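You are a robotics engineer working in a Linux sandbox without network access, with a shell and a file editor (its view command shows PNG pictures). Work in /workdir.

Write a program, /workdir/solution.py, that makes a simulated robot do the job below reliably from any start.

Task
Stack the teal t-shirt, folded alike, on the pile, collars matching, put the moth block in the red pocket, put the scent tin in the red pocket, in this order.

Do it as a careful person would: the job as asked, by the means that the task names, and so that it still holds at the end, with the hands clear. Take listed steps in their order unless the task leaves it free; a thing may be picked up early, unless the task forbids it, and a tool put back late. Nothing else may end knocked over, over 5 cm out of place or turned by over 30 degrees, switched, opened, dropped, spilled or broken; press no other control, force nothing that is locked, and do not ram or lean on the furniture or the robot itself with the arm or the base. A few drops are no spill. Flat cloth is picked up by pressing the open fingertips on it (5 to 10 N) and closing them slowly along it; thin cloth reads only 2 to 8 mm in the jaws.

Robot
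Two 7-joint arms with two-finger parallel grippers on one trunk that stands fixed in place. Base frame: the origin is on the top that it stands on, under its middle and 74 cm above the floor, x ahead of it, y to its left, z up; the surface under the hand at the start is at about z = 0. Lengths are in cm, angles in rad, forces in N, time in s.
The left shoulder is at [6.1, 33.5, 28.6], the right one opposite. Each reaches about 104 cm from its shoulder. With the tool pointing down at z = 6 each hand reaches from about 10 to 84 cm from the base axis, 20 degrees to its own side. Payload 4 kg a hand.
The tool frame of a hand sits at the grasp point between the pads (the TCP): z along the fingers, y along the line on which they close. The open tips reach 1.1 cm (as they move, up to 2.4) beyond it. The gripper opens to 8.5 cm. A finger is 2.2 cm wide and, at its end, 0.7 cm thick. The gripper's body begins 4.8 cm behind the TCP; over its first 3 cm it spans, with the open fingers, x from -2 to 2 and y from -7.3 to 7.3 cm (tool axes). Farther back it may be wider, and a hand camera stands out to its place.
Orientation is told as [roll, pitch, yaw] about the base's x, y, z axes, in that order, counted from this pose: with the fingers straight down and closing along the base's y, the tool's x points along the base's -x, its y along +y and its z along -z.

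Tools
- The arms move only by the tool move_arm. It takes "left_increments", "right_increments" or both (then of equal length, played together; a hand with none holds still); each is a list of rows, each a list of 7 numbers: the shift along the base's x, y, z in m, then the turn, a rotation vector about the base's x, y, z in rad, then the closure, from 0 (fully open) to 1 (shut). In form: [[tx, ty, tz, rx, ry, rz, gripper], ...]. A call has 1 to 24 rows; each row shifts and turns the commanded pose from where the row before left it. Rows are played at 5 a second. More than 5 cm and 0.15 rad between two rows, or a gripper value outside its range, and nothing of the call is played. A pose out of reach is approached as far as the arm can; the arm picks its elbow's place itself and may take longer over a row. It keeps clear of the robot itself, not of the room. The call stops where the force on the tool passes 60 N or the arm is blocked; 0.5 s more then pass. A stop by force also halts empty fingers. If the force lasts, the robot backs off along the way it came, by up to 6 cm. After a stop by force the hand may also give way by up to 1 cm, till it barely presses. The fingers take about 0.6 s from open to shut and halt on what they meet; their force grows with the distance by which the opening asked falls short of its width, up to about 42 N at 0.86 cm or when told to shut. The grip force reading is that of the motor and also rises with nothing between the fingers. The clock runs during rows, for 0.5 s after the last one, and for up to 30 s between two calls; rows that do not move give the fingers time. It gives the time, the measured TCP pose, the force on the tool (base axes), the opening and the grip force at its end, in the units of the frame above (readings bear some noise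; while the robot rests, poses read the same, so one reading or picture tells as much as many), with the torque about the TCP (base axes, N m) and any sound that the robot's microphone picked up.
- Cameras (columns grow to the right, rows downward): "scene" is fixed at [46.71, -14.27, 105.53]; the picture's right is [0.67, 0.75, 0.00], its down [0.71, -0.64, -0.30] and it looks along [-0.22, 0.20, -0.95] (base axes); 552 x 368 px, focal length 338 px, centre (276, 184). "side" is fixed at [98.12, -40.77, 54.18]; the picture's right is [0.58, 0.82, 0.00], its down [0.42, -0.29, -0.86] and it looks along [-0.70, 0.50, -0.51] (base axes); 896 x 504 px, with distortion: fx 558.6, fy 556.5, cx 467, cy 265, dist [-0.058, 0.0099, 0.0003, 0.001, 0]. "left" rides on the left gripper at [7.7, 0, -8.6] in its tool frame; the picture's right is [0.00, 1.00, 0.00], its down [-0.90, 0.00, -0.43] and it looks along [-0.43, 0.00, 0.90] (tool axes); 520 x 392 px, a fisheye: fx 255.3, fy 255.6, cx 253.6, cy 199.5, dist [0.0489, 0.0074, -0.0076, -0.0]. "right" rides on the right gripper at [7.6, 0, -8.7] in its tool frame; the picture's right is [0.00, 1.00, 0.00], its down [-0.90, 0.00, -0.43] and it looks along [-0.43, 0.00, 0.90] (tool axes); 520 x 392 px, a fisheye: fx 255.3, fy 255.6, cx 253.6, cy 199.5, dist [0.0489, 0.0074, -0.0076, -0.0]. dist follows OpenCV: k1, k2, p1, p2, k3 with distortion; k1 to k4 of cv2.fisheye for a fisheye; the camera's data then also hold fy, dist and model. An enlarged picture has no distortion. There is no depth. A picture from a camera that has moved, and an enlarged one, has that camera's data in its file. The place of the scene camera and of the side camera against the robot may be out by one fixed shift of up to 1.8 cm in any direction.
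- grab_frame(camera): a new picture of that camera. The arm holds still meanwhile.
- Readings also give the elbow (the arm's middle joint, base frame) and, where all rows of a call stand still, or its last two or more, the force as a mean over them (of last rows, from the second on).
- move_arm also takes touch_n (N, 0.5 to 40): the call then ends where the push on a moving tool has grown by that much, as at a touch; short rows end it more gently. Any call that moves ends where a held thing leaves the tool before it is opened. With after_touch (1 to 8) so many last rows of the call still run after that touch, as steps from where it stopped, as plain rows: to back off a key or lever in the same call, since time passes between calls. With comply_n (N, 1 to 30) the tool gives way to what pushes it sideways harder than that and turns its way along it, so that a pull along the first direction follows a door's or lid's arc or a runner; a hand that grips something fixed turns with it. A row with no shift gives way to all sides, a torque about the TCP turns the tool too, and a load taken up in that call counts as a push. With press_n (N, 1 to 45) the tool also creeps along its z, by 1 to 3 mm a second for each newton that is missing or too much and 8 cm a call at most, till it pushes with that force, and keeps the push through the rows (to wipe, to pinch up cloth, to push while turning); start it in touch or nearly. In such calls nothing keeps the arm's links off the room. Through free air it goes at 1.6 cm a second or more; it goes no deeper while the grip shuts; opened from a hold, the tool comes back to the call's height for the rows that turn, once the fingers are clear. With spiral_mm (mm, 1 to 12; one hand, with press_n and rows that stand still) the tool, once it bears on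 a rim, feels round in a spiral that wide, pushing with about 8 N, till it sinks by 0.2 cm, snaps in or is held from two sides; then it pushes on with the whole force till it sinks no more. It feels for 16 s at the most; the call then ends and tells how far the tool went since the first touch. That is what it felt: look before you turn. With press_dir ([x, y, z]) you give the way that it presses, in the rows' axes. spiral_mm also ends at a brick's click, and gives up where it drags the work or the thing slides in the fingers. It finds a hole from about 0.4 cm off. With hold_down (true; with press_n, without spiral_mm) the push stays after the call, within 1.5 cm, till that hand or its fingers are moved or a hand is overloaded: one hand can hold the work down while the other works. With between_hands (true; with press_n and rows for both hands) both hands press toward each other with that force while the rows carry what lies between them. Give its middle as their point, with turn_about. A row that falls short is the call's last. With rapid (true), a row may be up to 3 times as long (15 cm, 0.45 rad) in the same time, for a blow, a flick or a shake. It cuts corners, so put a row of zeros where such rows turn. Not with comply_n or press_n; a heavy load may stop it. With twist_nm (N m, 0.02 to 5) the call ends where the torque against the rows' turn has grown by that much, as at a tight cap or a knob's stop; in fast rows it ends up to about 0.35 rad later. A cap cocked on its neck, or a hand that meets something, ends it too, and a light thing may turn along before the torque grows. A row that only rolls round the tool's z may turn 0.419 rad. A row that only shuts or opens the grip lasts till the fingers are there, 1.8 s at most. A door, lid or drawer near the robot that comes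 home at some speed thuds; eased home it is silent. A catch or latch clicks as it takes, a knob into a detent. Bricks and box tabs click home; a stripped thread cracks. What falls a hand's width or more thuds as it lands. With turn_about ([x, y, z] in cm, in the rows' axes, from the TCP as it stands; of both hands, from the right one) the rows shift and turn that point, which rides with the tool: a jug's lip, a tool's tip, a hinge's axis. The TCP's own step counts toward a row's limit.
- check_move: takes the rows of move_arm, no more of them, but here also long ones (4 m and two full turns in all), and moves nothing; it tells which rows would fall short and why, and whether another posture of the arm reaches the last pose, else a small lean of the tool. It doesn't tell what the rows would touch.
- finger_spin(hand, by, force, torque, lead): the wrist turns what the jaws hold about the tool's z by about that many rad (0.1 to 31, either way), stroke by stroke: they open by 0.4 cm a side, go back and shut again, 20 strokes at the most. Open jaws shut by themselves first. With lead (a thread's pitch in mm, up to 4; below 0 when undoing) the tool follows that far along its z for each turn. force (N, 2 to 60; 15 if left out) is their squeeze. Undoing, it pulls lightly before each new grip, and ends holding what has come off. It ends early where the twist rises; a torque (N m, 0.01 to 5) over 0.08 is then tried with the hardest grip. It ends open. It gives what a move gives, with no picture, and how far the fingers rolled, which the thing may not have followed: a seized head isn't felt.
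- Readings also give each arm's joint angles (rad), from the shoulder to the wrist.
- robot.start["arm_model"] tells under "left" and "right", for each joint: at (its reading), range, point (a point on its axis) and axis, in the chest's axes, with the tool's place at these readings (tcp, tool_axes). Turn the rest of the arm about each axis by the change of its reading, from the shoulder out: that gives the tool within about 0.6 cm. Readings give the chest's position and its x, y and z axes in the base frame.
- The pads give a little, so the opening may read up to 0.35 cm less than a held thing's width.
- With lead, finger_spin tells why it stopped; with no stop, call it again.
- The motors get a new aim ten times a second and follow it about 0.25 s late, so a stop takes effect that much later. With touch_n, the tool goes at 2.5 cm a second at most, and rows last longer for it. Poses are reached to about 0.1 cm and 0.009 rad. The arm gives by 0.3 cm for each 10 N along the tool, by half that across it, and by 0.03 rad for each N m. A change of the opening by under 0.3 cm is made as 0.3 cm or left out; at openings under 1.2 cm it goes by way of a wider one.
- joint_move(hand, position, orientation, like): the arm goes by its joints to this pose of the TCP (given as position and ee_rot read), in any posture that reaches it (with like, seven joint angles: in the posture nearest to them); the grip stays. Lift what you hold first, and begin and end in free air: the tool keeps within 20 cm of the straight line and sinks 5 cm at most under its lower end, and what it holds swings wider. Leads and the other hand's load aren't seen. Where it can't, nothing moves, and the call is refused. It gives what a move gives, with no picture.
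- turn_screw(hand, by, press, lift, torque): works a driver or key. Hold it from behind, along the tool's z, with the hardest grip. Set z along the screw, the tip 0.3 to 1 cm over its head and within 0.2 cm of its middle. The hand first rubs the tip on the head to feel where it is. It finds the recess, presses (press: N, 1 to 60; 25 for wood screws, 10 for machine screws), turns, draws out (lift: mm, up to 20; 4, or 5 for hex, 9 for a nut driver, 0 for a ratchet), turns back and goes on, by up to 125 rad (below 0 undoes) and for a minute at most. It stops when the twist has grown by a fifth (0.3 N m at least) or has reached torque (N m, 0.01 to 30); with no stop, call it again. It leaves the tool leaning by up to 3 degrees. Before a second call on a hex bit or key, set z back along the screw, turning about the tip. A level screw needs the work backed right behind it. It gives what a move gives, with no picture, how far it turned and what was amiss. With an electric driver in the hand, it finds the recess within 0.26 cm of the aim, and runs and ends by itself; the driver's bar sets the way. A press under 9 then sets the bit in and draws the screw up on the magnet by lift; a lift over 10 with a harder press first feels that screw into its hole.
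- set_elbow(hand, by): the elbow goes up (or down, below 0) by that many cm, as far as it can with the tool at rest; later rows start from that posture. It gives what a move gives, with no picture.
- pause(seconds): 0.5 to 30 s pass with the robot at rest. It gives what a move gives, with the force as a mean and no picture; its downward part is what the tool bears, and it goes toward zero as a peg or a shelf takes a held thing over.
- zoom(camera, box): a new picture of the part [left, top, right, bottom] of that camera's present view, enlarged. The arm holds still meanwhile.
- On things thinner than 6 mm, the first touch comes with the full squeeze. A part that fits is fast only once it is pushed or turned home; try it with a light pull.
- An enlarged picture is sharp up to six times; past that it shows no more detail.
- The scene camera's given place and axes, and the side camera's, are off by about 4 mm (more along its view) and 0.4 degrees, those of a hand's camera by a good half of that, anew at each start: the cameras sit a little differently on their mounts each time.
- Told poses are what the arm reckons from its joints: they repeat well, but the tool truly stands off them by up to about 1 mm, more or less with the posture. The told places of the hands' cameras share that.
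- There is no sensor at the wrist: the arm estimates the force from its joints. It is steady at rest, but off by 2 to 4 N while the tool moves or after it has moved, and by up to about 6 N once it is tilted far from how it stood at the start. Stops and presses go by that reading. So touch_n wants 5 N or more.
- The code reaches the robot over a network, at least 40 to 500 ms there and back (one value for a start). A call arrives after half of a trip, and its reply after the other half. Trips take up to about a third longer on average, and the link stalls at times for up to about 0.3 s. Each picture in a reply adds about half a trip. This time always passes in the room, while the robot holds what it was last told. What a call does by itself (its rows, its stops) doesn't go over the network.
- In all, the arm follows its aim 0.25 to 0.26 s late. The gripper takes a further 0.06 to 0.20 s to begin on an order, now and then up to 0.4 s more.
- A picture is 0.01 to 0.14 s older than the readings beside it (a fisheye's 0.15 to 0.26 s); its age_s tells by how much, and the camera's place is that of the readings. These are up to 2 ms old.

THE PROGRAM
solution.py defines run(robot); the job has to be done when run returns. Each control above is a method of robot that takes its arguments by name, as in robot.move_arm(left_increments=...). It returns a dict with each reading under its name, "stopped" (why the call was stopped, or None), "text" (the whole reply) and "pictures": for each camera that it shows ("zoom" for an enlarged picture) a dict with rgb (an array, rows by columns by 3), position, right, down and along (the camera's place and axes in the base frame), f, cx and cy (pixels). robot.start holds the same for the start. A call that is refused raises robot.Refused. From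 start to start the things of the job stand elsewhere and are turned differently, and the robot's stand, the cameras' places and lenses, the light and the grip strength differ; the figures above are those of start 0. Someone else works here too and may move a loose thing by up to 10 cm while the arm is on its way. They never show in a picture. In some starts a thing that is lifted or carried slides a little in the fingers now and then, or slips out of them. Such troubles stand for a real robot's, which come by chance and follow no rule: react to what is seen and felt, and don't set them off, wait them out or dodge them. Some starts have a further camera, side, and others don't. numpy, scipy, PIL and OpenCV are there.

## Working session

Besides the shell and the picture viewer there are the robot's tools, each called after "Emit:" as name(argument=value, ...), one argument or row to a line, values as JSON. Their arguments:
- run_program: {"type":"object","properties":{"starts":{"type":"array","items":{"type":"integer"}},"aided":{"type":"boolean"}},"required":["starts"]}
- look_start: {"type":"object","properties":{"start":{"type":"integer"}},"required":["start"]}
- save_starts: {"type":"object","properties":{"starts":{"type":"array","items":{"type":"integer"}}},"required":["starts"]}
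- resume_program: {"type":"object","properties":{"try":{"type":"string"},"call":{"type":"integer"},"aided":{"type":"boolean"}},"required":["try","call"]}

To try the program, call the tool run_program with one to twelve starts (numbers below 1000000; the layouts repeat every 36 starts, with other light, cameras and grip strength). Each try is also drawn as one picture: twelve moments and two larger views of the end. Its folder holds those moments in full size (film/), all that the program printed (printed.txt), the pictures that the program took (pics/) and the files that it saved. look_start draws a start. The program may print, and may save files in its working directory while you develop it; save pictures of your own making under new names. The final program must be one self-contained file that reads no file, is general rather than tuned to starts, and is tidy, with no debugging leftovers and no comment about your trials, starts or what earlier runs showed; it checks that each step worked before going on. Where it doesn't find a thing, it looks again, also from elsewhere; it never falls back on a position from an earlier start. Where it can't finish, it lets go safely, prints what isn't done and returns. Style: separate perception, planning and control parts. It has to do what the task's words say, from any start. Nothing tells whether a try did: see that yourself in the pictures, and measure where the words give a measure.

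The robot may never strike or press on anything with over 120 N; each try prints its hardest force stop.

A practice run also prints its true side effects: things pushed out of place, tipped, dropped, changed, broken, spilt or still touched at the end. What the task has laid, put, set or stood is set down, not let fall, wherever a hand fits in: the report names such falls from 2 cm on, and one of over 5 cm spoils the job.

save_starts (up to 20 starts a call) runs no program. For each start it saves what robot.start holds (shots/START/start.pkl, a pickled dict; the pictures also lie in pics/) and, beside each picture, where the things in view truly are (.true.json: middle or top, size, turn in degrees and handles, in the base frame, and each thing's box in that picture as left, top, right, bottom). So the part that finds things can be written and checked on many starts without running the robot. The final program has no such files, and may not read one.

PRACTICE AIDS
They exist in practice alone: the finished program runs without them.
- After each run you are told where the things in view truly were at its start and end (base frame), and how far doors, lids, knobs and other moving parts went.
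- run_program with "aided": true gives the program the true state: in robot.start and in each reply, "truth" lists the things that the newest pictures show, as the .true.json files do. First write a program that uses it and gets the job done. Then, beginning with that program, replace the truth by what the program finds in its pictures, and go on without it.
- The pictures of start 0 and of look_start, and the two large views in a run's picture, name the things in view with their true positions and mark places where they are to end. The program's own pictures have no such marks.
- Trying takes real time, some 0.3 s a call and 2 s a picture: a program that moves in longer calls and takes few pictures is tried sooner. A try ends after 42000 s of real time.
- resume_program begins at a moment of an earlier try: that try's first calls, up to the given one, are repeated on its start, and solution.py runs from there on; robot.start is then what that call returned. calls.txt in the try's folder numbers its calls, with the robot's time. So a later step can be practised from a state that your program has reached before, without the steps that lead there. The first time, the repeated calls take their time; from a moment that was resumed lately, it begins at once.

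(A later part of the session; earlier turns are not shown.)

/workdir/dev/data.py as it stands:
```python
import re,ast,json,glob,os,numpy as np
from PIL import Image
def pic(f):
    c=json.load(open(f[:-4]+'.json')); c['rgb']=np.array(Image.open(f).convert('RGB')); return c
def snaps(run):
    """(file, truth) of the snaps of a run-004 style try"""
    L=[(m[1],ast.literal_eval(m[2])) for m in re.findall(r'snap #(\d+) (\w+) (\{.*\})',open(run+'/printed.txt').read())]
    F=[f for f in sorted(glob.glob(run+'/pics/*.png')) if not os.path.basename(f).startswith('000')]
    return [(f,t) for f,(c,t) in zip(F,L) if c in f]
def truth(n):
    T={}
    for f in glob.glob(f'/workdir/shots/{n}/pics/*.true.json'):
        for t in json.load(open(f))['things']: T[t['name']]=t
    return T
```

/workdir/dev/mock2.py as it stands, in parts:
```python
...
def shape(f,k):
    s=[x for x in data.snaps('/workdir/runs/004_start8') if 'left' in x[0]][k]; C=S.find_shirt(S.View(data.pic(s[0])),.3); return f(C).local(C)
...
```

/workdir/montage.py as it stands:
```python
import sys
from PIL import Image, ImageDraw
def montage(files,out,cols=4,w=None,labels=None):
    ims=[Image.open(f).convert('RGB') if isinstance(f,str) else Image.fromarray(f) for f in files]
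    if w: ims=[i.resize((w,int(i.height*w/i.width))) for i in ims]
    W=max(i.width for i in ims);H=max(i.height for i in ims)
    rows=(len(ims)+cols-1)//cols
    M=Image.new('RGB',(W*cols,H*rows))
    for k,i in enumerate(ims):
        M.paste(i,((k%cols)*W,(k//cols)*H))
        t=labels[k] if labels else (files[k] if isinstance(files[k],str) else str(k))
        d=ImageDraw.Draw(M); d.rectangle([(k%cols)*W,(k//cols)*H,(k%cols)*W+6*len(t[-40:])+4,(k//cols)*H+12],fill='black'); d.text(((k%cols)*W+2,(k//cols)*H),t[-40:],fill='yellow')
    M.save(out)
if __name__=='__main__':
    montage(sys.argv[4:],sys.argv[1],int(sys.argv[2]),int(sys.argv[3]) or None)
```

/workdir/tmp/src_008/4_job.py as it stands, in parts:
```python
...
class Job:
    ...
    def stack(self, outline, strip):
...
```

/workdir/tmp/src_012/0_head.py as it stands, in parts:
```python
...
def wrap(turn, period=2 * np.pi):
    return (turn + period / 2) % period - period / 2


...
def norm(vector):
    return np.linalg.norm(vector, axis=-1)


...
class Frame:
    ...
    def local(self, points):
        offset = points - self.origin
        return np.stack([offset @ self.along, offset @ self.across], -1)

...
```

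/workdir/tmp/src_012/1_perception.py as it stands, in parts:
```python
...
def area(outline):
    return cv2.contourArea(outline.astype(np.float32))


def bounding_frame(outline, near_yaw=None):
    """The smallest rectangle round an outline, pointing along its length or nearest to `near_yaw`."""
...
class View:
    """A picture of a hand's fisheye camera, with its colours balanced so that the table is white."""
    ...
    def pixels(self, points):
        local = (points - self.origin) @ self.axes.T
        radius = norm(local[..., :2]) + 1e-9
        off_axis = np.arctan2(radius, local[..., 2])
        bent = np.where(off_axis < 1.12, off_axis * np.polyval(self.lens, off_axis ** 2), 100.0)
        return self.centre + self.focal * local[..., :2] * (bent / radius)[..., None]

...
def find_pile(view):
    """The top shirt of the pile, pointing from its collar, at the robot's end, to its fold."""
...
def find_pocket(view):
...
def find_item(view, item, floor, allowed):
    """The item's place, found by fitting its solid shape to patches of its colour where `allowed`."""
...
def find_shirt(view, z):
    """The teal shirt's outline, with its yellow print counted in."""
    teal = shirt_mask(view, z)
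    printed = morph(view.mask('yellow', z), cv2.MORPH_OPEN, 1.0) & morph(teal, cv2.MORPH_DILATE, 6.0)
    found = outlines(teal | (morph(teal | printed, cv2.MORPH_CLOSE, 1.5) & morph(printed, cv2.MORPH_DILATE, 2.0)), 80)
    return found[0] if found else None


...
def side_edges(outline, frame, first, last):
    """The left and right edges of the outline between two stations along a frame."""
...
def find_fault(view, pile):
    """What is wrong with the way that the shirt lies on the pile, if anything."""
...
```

```bash
cd /workdir && cat runs/013_start50/calls.txt | tail -52 | cut -c1-260; ls runs/013_start50/pics | grep png | tail -22 | tr '\n' ' '
```

```text
101 280.3 s move_arm
102 285.8 s move_arm
103 289.1 s move_arm
104 290.1 s move_arm
105 291.5 s move_arm
106 293.9 s joint_move
107 294.2 s grab_frame
108 297.0 s joint_move
109 297.2 s grab_frame
110 299.6 s joint_move
111 299.9 s grab_frame
112 302.1 s move_arm
113 304.3 s move_arm
114 305.9 s move_arm
115 307.2 s move_arm
116 310.0 s joint_move
117 310.2 s grab_frame
118 312.6 s joint_move
119 312.8 s grab_frame
120 314.3 s joint_move
121 314.5 s grab_frame
122 315.9 s move_arm
123 318.0 s move_arm
124 319.5 s move_arm
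125 320.9 s move_arm
126 323.2 s joint_move
127 323.5 s grab_frame
128 326.6 s joint_move
129 326.8 s grab_frame
130 328.2 s move_arm
131 330.4 s move_arm
132 332.4 s move_arm
133 333.7 s move_arm
134 336.3 s joint_move
135 336.6 s grab_frame
136 339.5 s joint_move
137 339.8 s grab_frame
138 341.1 s move_arm
139 343.1 s move_arm
140 344.5 s move_arm
141 345.8 s move_arm
142 348.4 s joint_move
143 348.6 s grab_frame
144 351.4 s joint_move
145 351.6 s grab_frame
146 353.0 s move_arm
147 355.1 s move_arm
148 356.6 s move_arm
149 358.0 s move_arm
150 360.5 s joint_move
151 360.7 s grab_frame
152 362.4 s move_arm
077_right.png 088_left.png 094_left.png 095_right.png 107_left.png 112_right.png 117_left.png 118_right.png 124_right.png 137_right.png 139_right.png 141_right.png 148_right.png 150_right.png 152_right.png 159_right.png 161_right.png 168_right.png 170_right.png 176_right.png 178_right.png 185_right.png 
```

View /workdir/runs/013_start50/film.png

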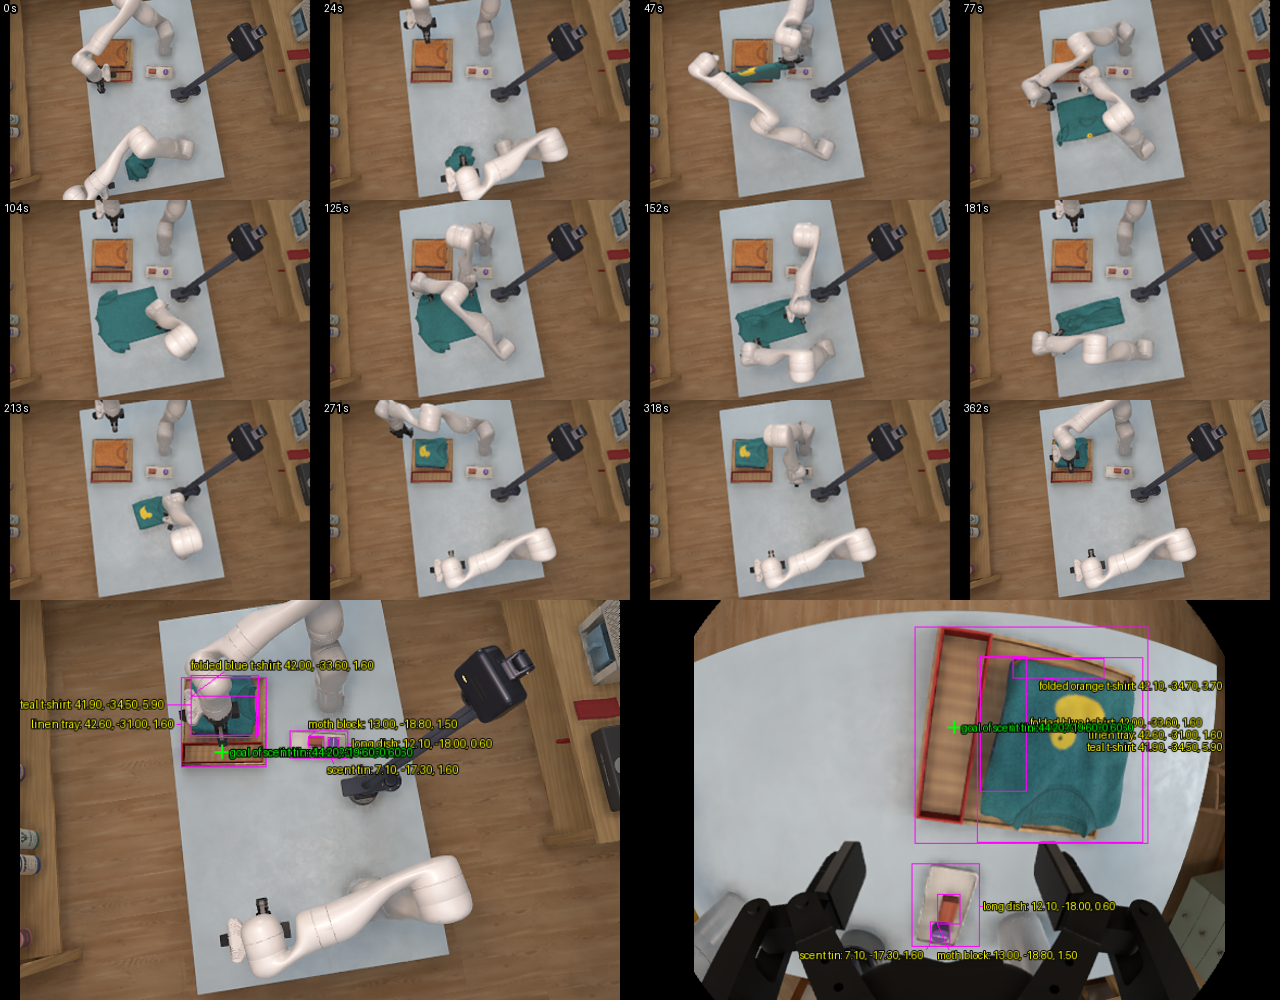

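```bash
cd /workdir && cat > tmp/f1.py <<'E'
import sys,glob; sys.path[:0]=['/workdir','/workdir/dev']
import data,numpy as np,solution as S
run=sys.argv[1]
for f in sorted(glob.glob(f'/workdir/runs/{run}/pics/*_right.png')):
    v=S.View(data.pic(f)); r=[]
    for it in (S.BLOCK,S.TIN):
        p=S.find_item(v,it,.4,lambda p:p[0]<33); r.append(p and (p.origin.round(1).tolist(),round(float(np.degrees(S.wrap(p.yaw,np.pi))))))
    print(f[-13:],v.origin.round(),r)
E
python3 tmp/f1.py 013_start50; cd runs/013_start50/pics; python3 /workdir/montage.py /workdir/tmp/m.png 3 520 139_right.png 141_right.png 148_right.png 150_right.png 152_right.png 161_right.png
```

```text
000_right.png [ 37. -10.  35.] [None, None]
005_right.png [ 32. -28.  56.] [([16.3, -18.8], -10), ([7.5, -16.8], -87)]
007_right.png [ 43. -31.  50.] [([16.4, -18.8], -8), ([7.6, -16.8], -5)]
018_right.png [30. 27. 21.] [None, None]
039_right.png [62. -2. 17.] [None, None]
059_right.png [28. -7. 17.] [None, None]
077_right.png [23. 23. 17.] [None, None]
095_right.png [52. -2. 17.] [None, None]
112_right.png [ 44. -31.  50.] [([16.2, -18.7], -8), ([7.4, -16.8], 58)]
118_right.png [33. -4. 17.] [None, None]
124_right.png [ 26. -47.  37.] [([16.6, -19.0], -10), ([7.8, -17.0], -75)]
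137_right.png [ 43. -35.  46.] [([16.3, -18.8], -9), ([7.4, -16.9], 3)]
139_right.png [ 45. -20.  38.] [([16.4, -18.8], -12), ([7.5, -16.9], -66)]
141_right.png [18. -6. 19.] [([16.2, -18.9], -11), ([7.5, -17.1], -46)]
148_right.png [ 45. -19.  38.] [([12.8, -18.5], -14), ([7.4, -16.8], -10)]
150_right.png [19. -7. 19.] [([12.8, -18.9], -12), ([7.5, -17.1], -49)]
152_right.png [15. -6. 18.] [([12.8, -18.8], -11), ([7.5, -17.0], -71)]
159_right.png [ 45. -19.  38.] [([12.8, -18.6], -13), ([7.3, -16.8], -33)]
161_right.png [16. -6. 18.] [([12.8, -18.8], -11), ([7.5, -17.1], 63)]
168_right.png [ 45. -19.  38.] [([12.8, -18.7], -13), ([7.2, -16.9], 64)]
170_right.png [15. -6. 18.] [([12.8, -18.9], -10), ([7.3, -17.2], 49)]
176_right.png [ 45. -19.  38.] [([12.9, -18.7], -12), ([7.2, -17.0], -80)]
178_right.png [15. -6. 18.] [([12.8, -18.8], -10), ([7.2, -17.2], 69)]
185_right.png [ 45. -19.  38.] [([12.9, -18.7], -13), ([6.9, -17.1], -41)]
```

View /workdir/tmp/m.png

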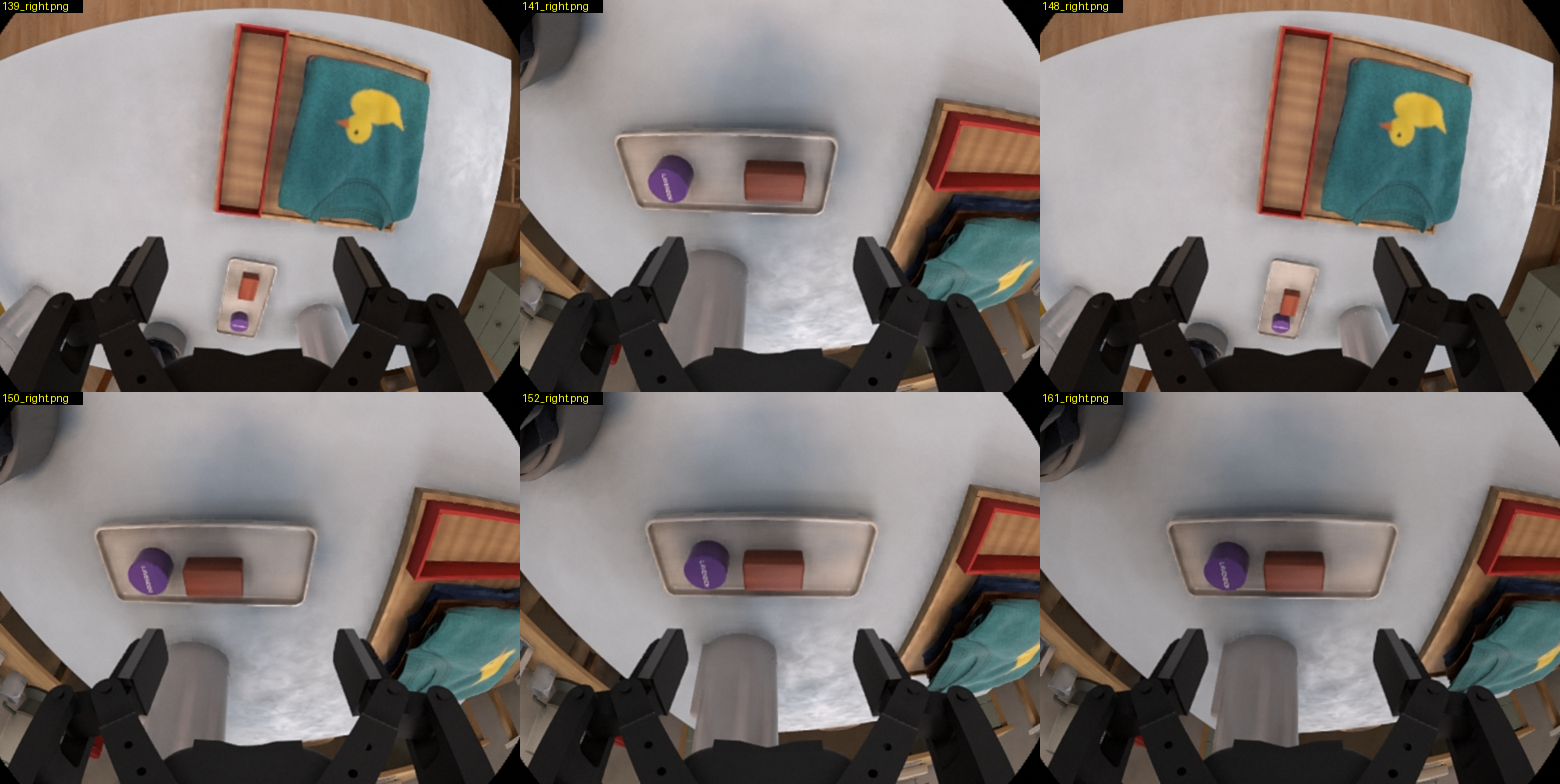

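```bash
cd /workdir && cat > dev/final.py <<'E'
"""final.py NNN : measures the stacked shirts of a final-build run from its pictures"""
import sys,glob; sys.path[:0]=['/workdir','/workdir/dev']
import data,numpy as np,cv2,solution as S
from montage import montage
ims=[];labs=[]
for d in sorted(glob.glob(f'/workdir/runs/{sys.argv[1]}_start*'),key=lambda d:int(d.split('start')[-1])):
    pile=None; top=None
    for f in sorted(glob.glob(d+'/pics/*_right.png'))[1:]:
        p=data.pic(f)
        if p['position'][2]<36 or p['along'][2]>-.9: continue
        v=S.View(p)
        if p['position'][2]>48:
            pile=S.find_pile(v) or pile; k=S.find_pocket(v)
            if pile and k and abs(k.yaw-pile.yaw)<.08: pile.yaw=k.yaw
        elif pile and S.norm(v.origin[:2]-pile.origin)<4 and 44<p['position'][2]<47: top=v
    n=d.split('start')[-1]
    if top is None: print(n,'no top view'); continue
    o=S.find_shirt(top,5.6); l=pile.local(o); e=S.side_edges(o,pile,-8,9.5); box=S.bounding_frame(o,pile.yaw)
    over=np.array([-l[:,0].min()-11.45,l[:,0].max()-11.45,-l[:,1].min()-9.45,l[:,1].max()-9.45])
    w=e[:,1]-e[:,2]; 
    res=[(s*e[:,c]-np.polyval(np.polyfit(e[:,0],s*e[:,c],1),e[:,0])).max() for c,s in((1,1),(2,-1))]
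    print(f'{n:>4} over(collar,fold,R,L)',over.round(1),f'size {box.length:.1f}x{box.width:.1f} turn {np.degrees(box.yaw-pile.yaw):.0f} width c/m/f {w[:6].mean():.1f} {np.median(w):.1f} {w[-6:].mean():.1f} worst inset {9.45-np.abs(e[:,1:]).min():.1f} bulge {max(res):.1f} fill {S.area(o)/box.length/box.width:.2f}',S.find_fault(top,pile))
    g=np.stack(np.meshgrid(np.linspace(16,-16,384),np.linspace(14,-14,336),indexing='ij'),-1); P=pile.origin+g[...,:1]*pile.along+g[...,1:]*pile.across
    u=top.pixels(np.dstack([P,np.full(P.shape[:2],5.6)])).astype(np.float32); im=(cv2.remap(top.rgb,u[...,0],u[...,1],cv2.INTER_CUBIC)*225).clip(0,255).astype(np.uint8).copy()
    cv2.rectangle(im,(int(168-9.45*12),int(192-11.45*12)),(int(168+9.45*12),int(192+11.45*12)),(255,255,255),1); ims.append(im); labs.append(n)
montage(ims,'/workdir/tmp/m.png',4,None,labs)
E
python3 dev/final.py 013; python3 - <<'E'
import sys; sys.path[:0]=['/workdir/dev']
import data
T=data.truth(14)
for k in ('long dish','red pocket','linen tray','moth block','scent tin'): print(T[k])
E
tail -32 runs/013_start40/calls.txt | tr '\n' ';'; ls runs/013_start40/pics | grep png | tail -8
```

```text
  38 over(collar,fold,R,L) [0.  0.8 0.3 0.5] size 23.1x19.8 turn 3 width c/m/f 19.4 18.9 18.3 worst inset 0.6 bulge 0.2 fill 0.89 None
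  39 over(collar,fold,R,L) [-0.7  0.3 -0.4  0.4] size 22.4x18.8 turn 1 width c/m/f 18.5 17.8 16.8 worst inset 1.5 bulge 0.2 fill 0.89 None
  40 over(collar,fold,R,L) [-1.3  0.8  0.2  0.1] size 22.4x19.2 turn -0 width c/m/f 19.1 18.1 17.0 worst inset 1.0 bulge 0.2 fill 0.88 None
  44 over(collar,fold,R,L) [-1.3  0.2 -0.3  0.5] size 21.7x18.9 turn -1 width c/m/f 18.6 17.6 16.7 worst inset 1.5 bulge 0.2 fill 0.88 None
  45 over(collar,fold,R,L) [-0.3 -0.6  0.9  1.5] size 21.9x21.0 turn -4 width c/m/f 20.7 19.9 18.5 worst inset 0.5 bulge 0.3 fill 0.87 None
  46 over(collar,fold,R,L) [ 0.   0.3  0.9 -0.4] size 22.5x19.4 turn 6 width c/m/f 19.0 18.1 17.5 worst inset 1.0 bulge 0.3 fill 0.88 None
  49 over(collar,fold,R,L) [ 0.2 -0.6 -0.1  0.2] size 22.3x18.9 turn 2 width c/m/f 18.6 18.4 17.3 worst inset 1.6 bulge 0.2 fill 0.90 None
  50 over(collar,fold,R,L) [ 0.1 -1.3  0.7  0.6] size 21.5x20.2 turn 1 width c/m/f 20.0 18.6 17.0 worst inset 1.7 bulge 0.2 fill 0.87 None
  52 over(collar,fold,R,L) [-0.9 -0.7 -0.3  0.5] size 21.3x19.0 turn 0 width c/m/f 18.9 18.0 17.4 worst inset 1.0 bulge 0.2 fill 0.90 None
  54 over(collar,fold,R,L) [ 0.  -0.3  0.3  1.1] size 22.6x20.3 turn -2 width c/m/f 20.1 19.1 18.2 worst inset 0.9 bulge 0.2 fill 0.89 None
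  55 over(collar,fold,R,L) [-1.4  0.4  1.4  0.2] size 21.7x20.5 turn 3 width c/m/f 20.2 19.0 18.2 worst inset 0.8 bulge 0.3 fill 0.87 None
  72 over(collar,fold,R,L) [-0.8 -0.6  0.1  0.4] size 21.4x19.4 turn -1 width c/m/f 19.1 18.6 17.6 worst inset 1.2 bulge 0.3 fill 0.91 None
106 282.8 s move_arm;107 283.7 s move_arm;108 285.1 s move_arm;109 287.4 s joint_move;110 287.6 s grab_frame;111 290.6 s joint_move;112 290.9 s grab_frame;113 295.4 s joint_move;114 295.6 s grab_frame;115 296.9 s move_arm;116 298.9 s move_arm;117 300.2 s move_arm;118 304.8 s move_arm;119 306.9 s move_arm;120 309.0 s move_arm;121 310.4 s move_arm;122 314.2 s joint_move;123 314.4 s grab_frame;124 316.3 s joint_move;125 316.4 s grab_frame;126 320.7 s joint_move;127 320.9 s grab_frame;128 322.4 s move_arm;129 324.5 s move_arm;130 326.2 s move_arm;131 331.7 s move_arm;132 334.2 s move_arm;133 336.1 s move_arm;134 337.4 s move_arm;135 338.8 s move_arm;136 342.2 s joint_move;137 342.4 s grab_frame;126_right.png
140_right.png
142_right.png
144_right.png
154_right.png
157_right.png
159_right.png
170_right.pngTraceback (most recent call last):
  File "<stdin>", line 4, in <module>
KeyError: 'long dish'
```

View /workdir/tmp/m.png

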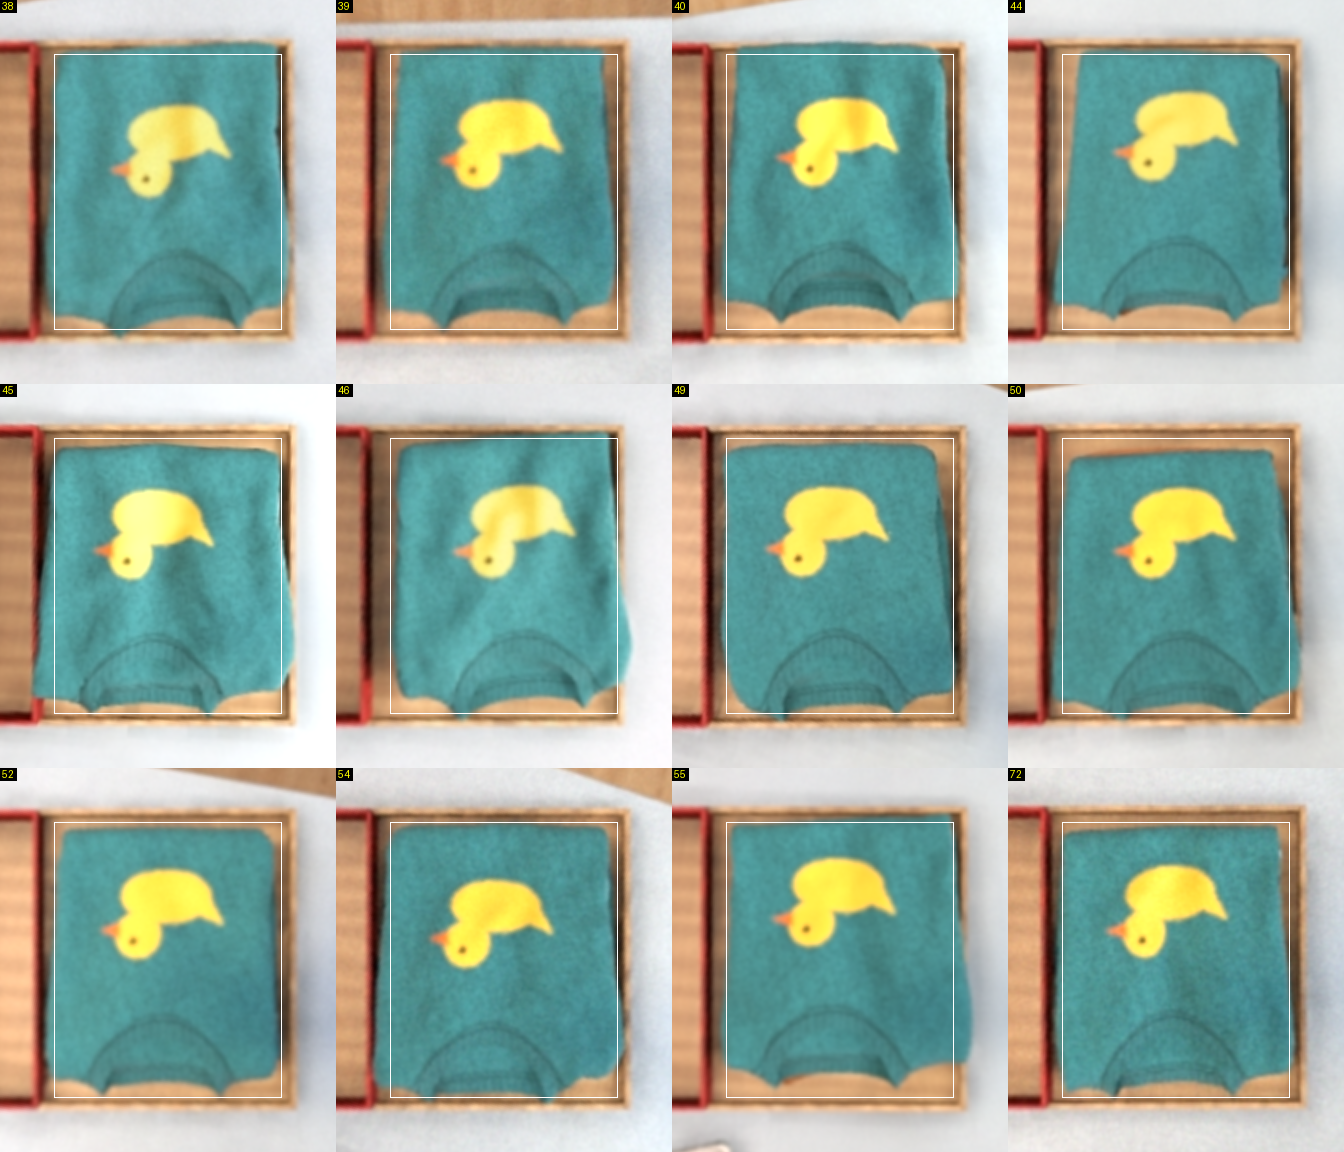

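```bash
cd /workdir && python3 - <<'E'
import sys; sys.path[:0]=['/workdir/dev']
import data
T=data.truth(0)
for k in ('long dish','red pocket','linen tray','moth block','scent tin'): print(T.get(k))
E
cd runs/013_start40/pics; python3 /workdir/montage.py /workdir/tmp/m.png 3 520 144_right.png 154_right.png 170_right.png; cat /workdir/dev/mock3.py | head -40
```

```text
{'name': 'long dish', 'centre': [25.6, -12.3, 0.6], 'size': [8.5, 19.0, 1.2], 'yaw': -180.0, 'tilt': 0, 'foot_top_z': [0.0, 1.2], 'box': [-40, 15, 27, 90]}
{'name': 'red pocket', 'top': [51.9, -8.9, 0.6], 'size': [6.0, 26.0], 'yaw': 91.0}
{'name': 'linen tray', 'centre': [52.1, -20.4, 1.6], 'size': [31.0, 28.0, 3.2], 'yaw': 91.0, 'tilt': 0, 'foot_top_z': [0.0, 3.2], 'box': [-52, 97, 53, 235]}
{'name': 'moth block', 'centre': [25.6, -16.8, 1.5], 'size': [3.0, 5.0, 2.2], 'yaw': -180.0, 'tilt': 0, 'foot_top_z': [0.4, 2.6], 'box': [-37, 47, -16, 75]}
{'name': 'scent tin', 'centre': [25.6, -7.8, 1.6], 'size': [3.6, 3.6, 2.4], 'yaw': -180.0, 'tilt': 0, 'foot_top_z': [0.4, 2.8], 'box': [-24, 33, 6, 70]}
"""Offline stand-in: arm kinematics, flat-shaded pictures and a scripted shirt."""
import sys,os,pickle,json,glob,numpy as np,cv2
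sys.path[:0]=['/workdir','/workdir/dev']
from kin import Arm,R0; import data
from scipy.spatial.transform import Rotation as Rot
n=int(sys.argv[1]); d=f'/workdir/tmp/dry_start{n}'; os.makedirs(d,exist_ok=True); os.chdir(d)
import solution as S
def shape(f,k):
    s=[x for x in data.snaps('/workdir/runs/004_start8') if 'left' in x[0]][k]; C=S.find_shirt(S.View(data.pic(s[0])),.3); return f(C).local(C)
def heapframe(C): a,b=S.find_tips(C,None,np.zeros(2)); return S.Frame(a.origin,S.angle(b.origin-a.origin))
HEAP=shape(heapframe,0); OUT=shape(lambda C:S.find_hem(C,1.6,13),1); FLAT=shape(lambda C:S.find_hem(C,.3,20),2)
def seg(p,q,a,b):
    t=np.linspace(0,1,12)[:,None]; return np.linalg.norm((p+t*(q-p))[:,None]-(a+t*(b-a))[None],axis=2).min()
class Mock:
    class Refused(Exception): pass
    def __init__(s):
        s.start=pickle.load(open(f'/workdir/shots/{n}/start.pkl','rb')); s.T=T=data.truth(n); s.s=dict(s.start,text='',stopped=None); s.worst={}
        s.arm={h:Arm(s.start,h) for h in S.HANDS}
        for a in s.arm.values(): a.rng[2]=[-1e-3,1e-3]
        s.q={h:np.array(s.start[h+'_joint angles']) for h in S.HANDS}; s.fresh={h:True for h in S.HANDS}
        t=np.array(T['teal t-shirt']['own_corners'])[:,:2]; f=S.Frame(t[2],S.angle(t[3]-t[2])); f.origin=f.at(-1.6); s.put(f,HEAP)
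        s.left=T['teal t-shirt']['centre'][1]+16; s.far=61.2 if n in(9,14,16) else 71.3
        if 'red pocket' in T: p=T['red pocket']; s.pocket=S.Frame(np.array(p['top'][:2]),np.radians(p['yaw']-90))
        else: s.pocket=S.Frame(np.array([53.,-28]),0.)
        s.items={i:S.Frame(np.array(T[i.name]['centre'][:2]),np.radians(T[i.name]['yaw']+90)) for i in(S.BLOCK,S.TIN)}; s.held=None
        s.left=max(s.left,s.pocket.origin[1]+66)
    def put(s,f,L,z=.3): s.shirt=np.c_[f.origin+L[:,:1]*f.along+L[:,1:]*f.across,np.full(len(L),z)]
    def warn(s,key,val,msg):
        import inspect; w=[f.function for f in inspect.stack(0) if f.function in('survey','fetch','trail_out','turn_over','shake_out','lay_flat','fold_side','double','transfer','stack','stow','see_shirt','pat_down','put_shirt_down','stack_shirt')][0]
        k=(w,key)
        if val>s.worst.get(k,(-1e9,))[0]: s.worst[k]=(val,msg)
    def set(s,h,p,R,q0):
        q0=np.array(q0,float); q0[2]=0; q,ep,er=s.arm[h].ik(np.array(p),R,q0,150); s.q[h]=q
        if ep>.5 or er>.05: s.warn(h+' short',ep+10*er,f'{np.round(p)} {ep:.1f} {er:.2f} q{q.round(1)}')
        if q[3]>2.5: s.warn(h+' j4',q[3],f'{q[3]:.2f} {np.round(p)}')
        if abs(q[5])<.1: s.warn(h+' j6',-abs(q[5]),f'{q[5]:.2f} {np.round(p)}')
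        if abs(q[6])>2.85: s.warn(h+' j7',abs(q[6]),f'{q[6]:.2f}')
        s.s[h+'_position']=list(p); s.s[h+'_ee_rot']=list(R.as_euler('xyz')); s.s[h+'_joint angles']=list(q)
    def caps(s,h):
        x,R,P,A=s.arm[h].fk(s.q[h]); sh=S.SHOULDER[h]; g=3.0+.27*s.s[h+'_grip_width']
```

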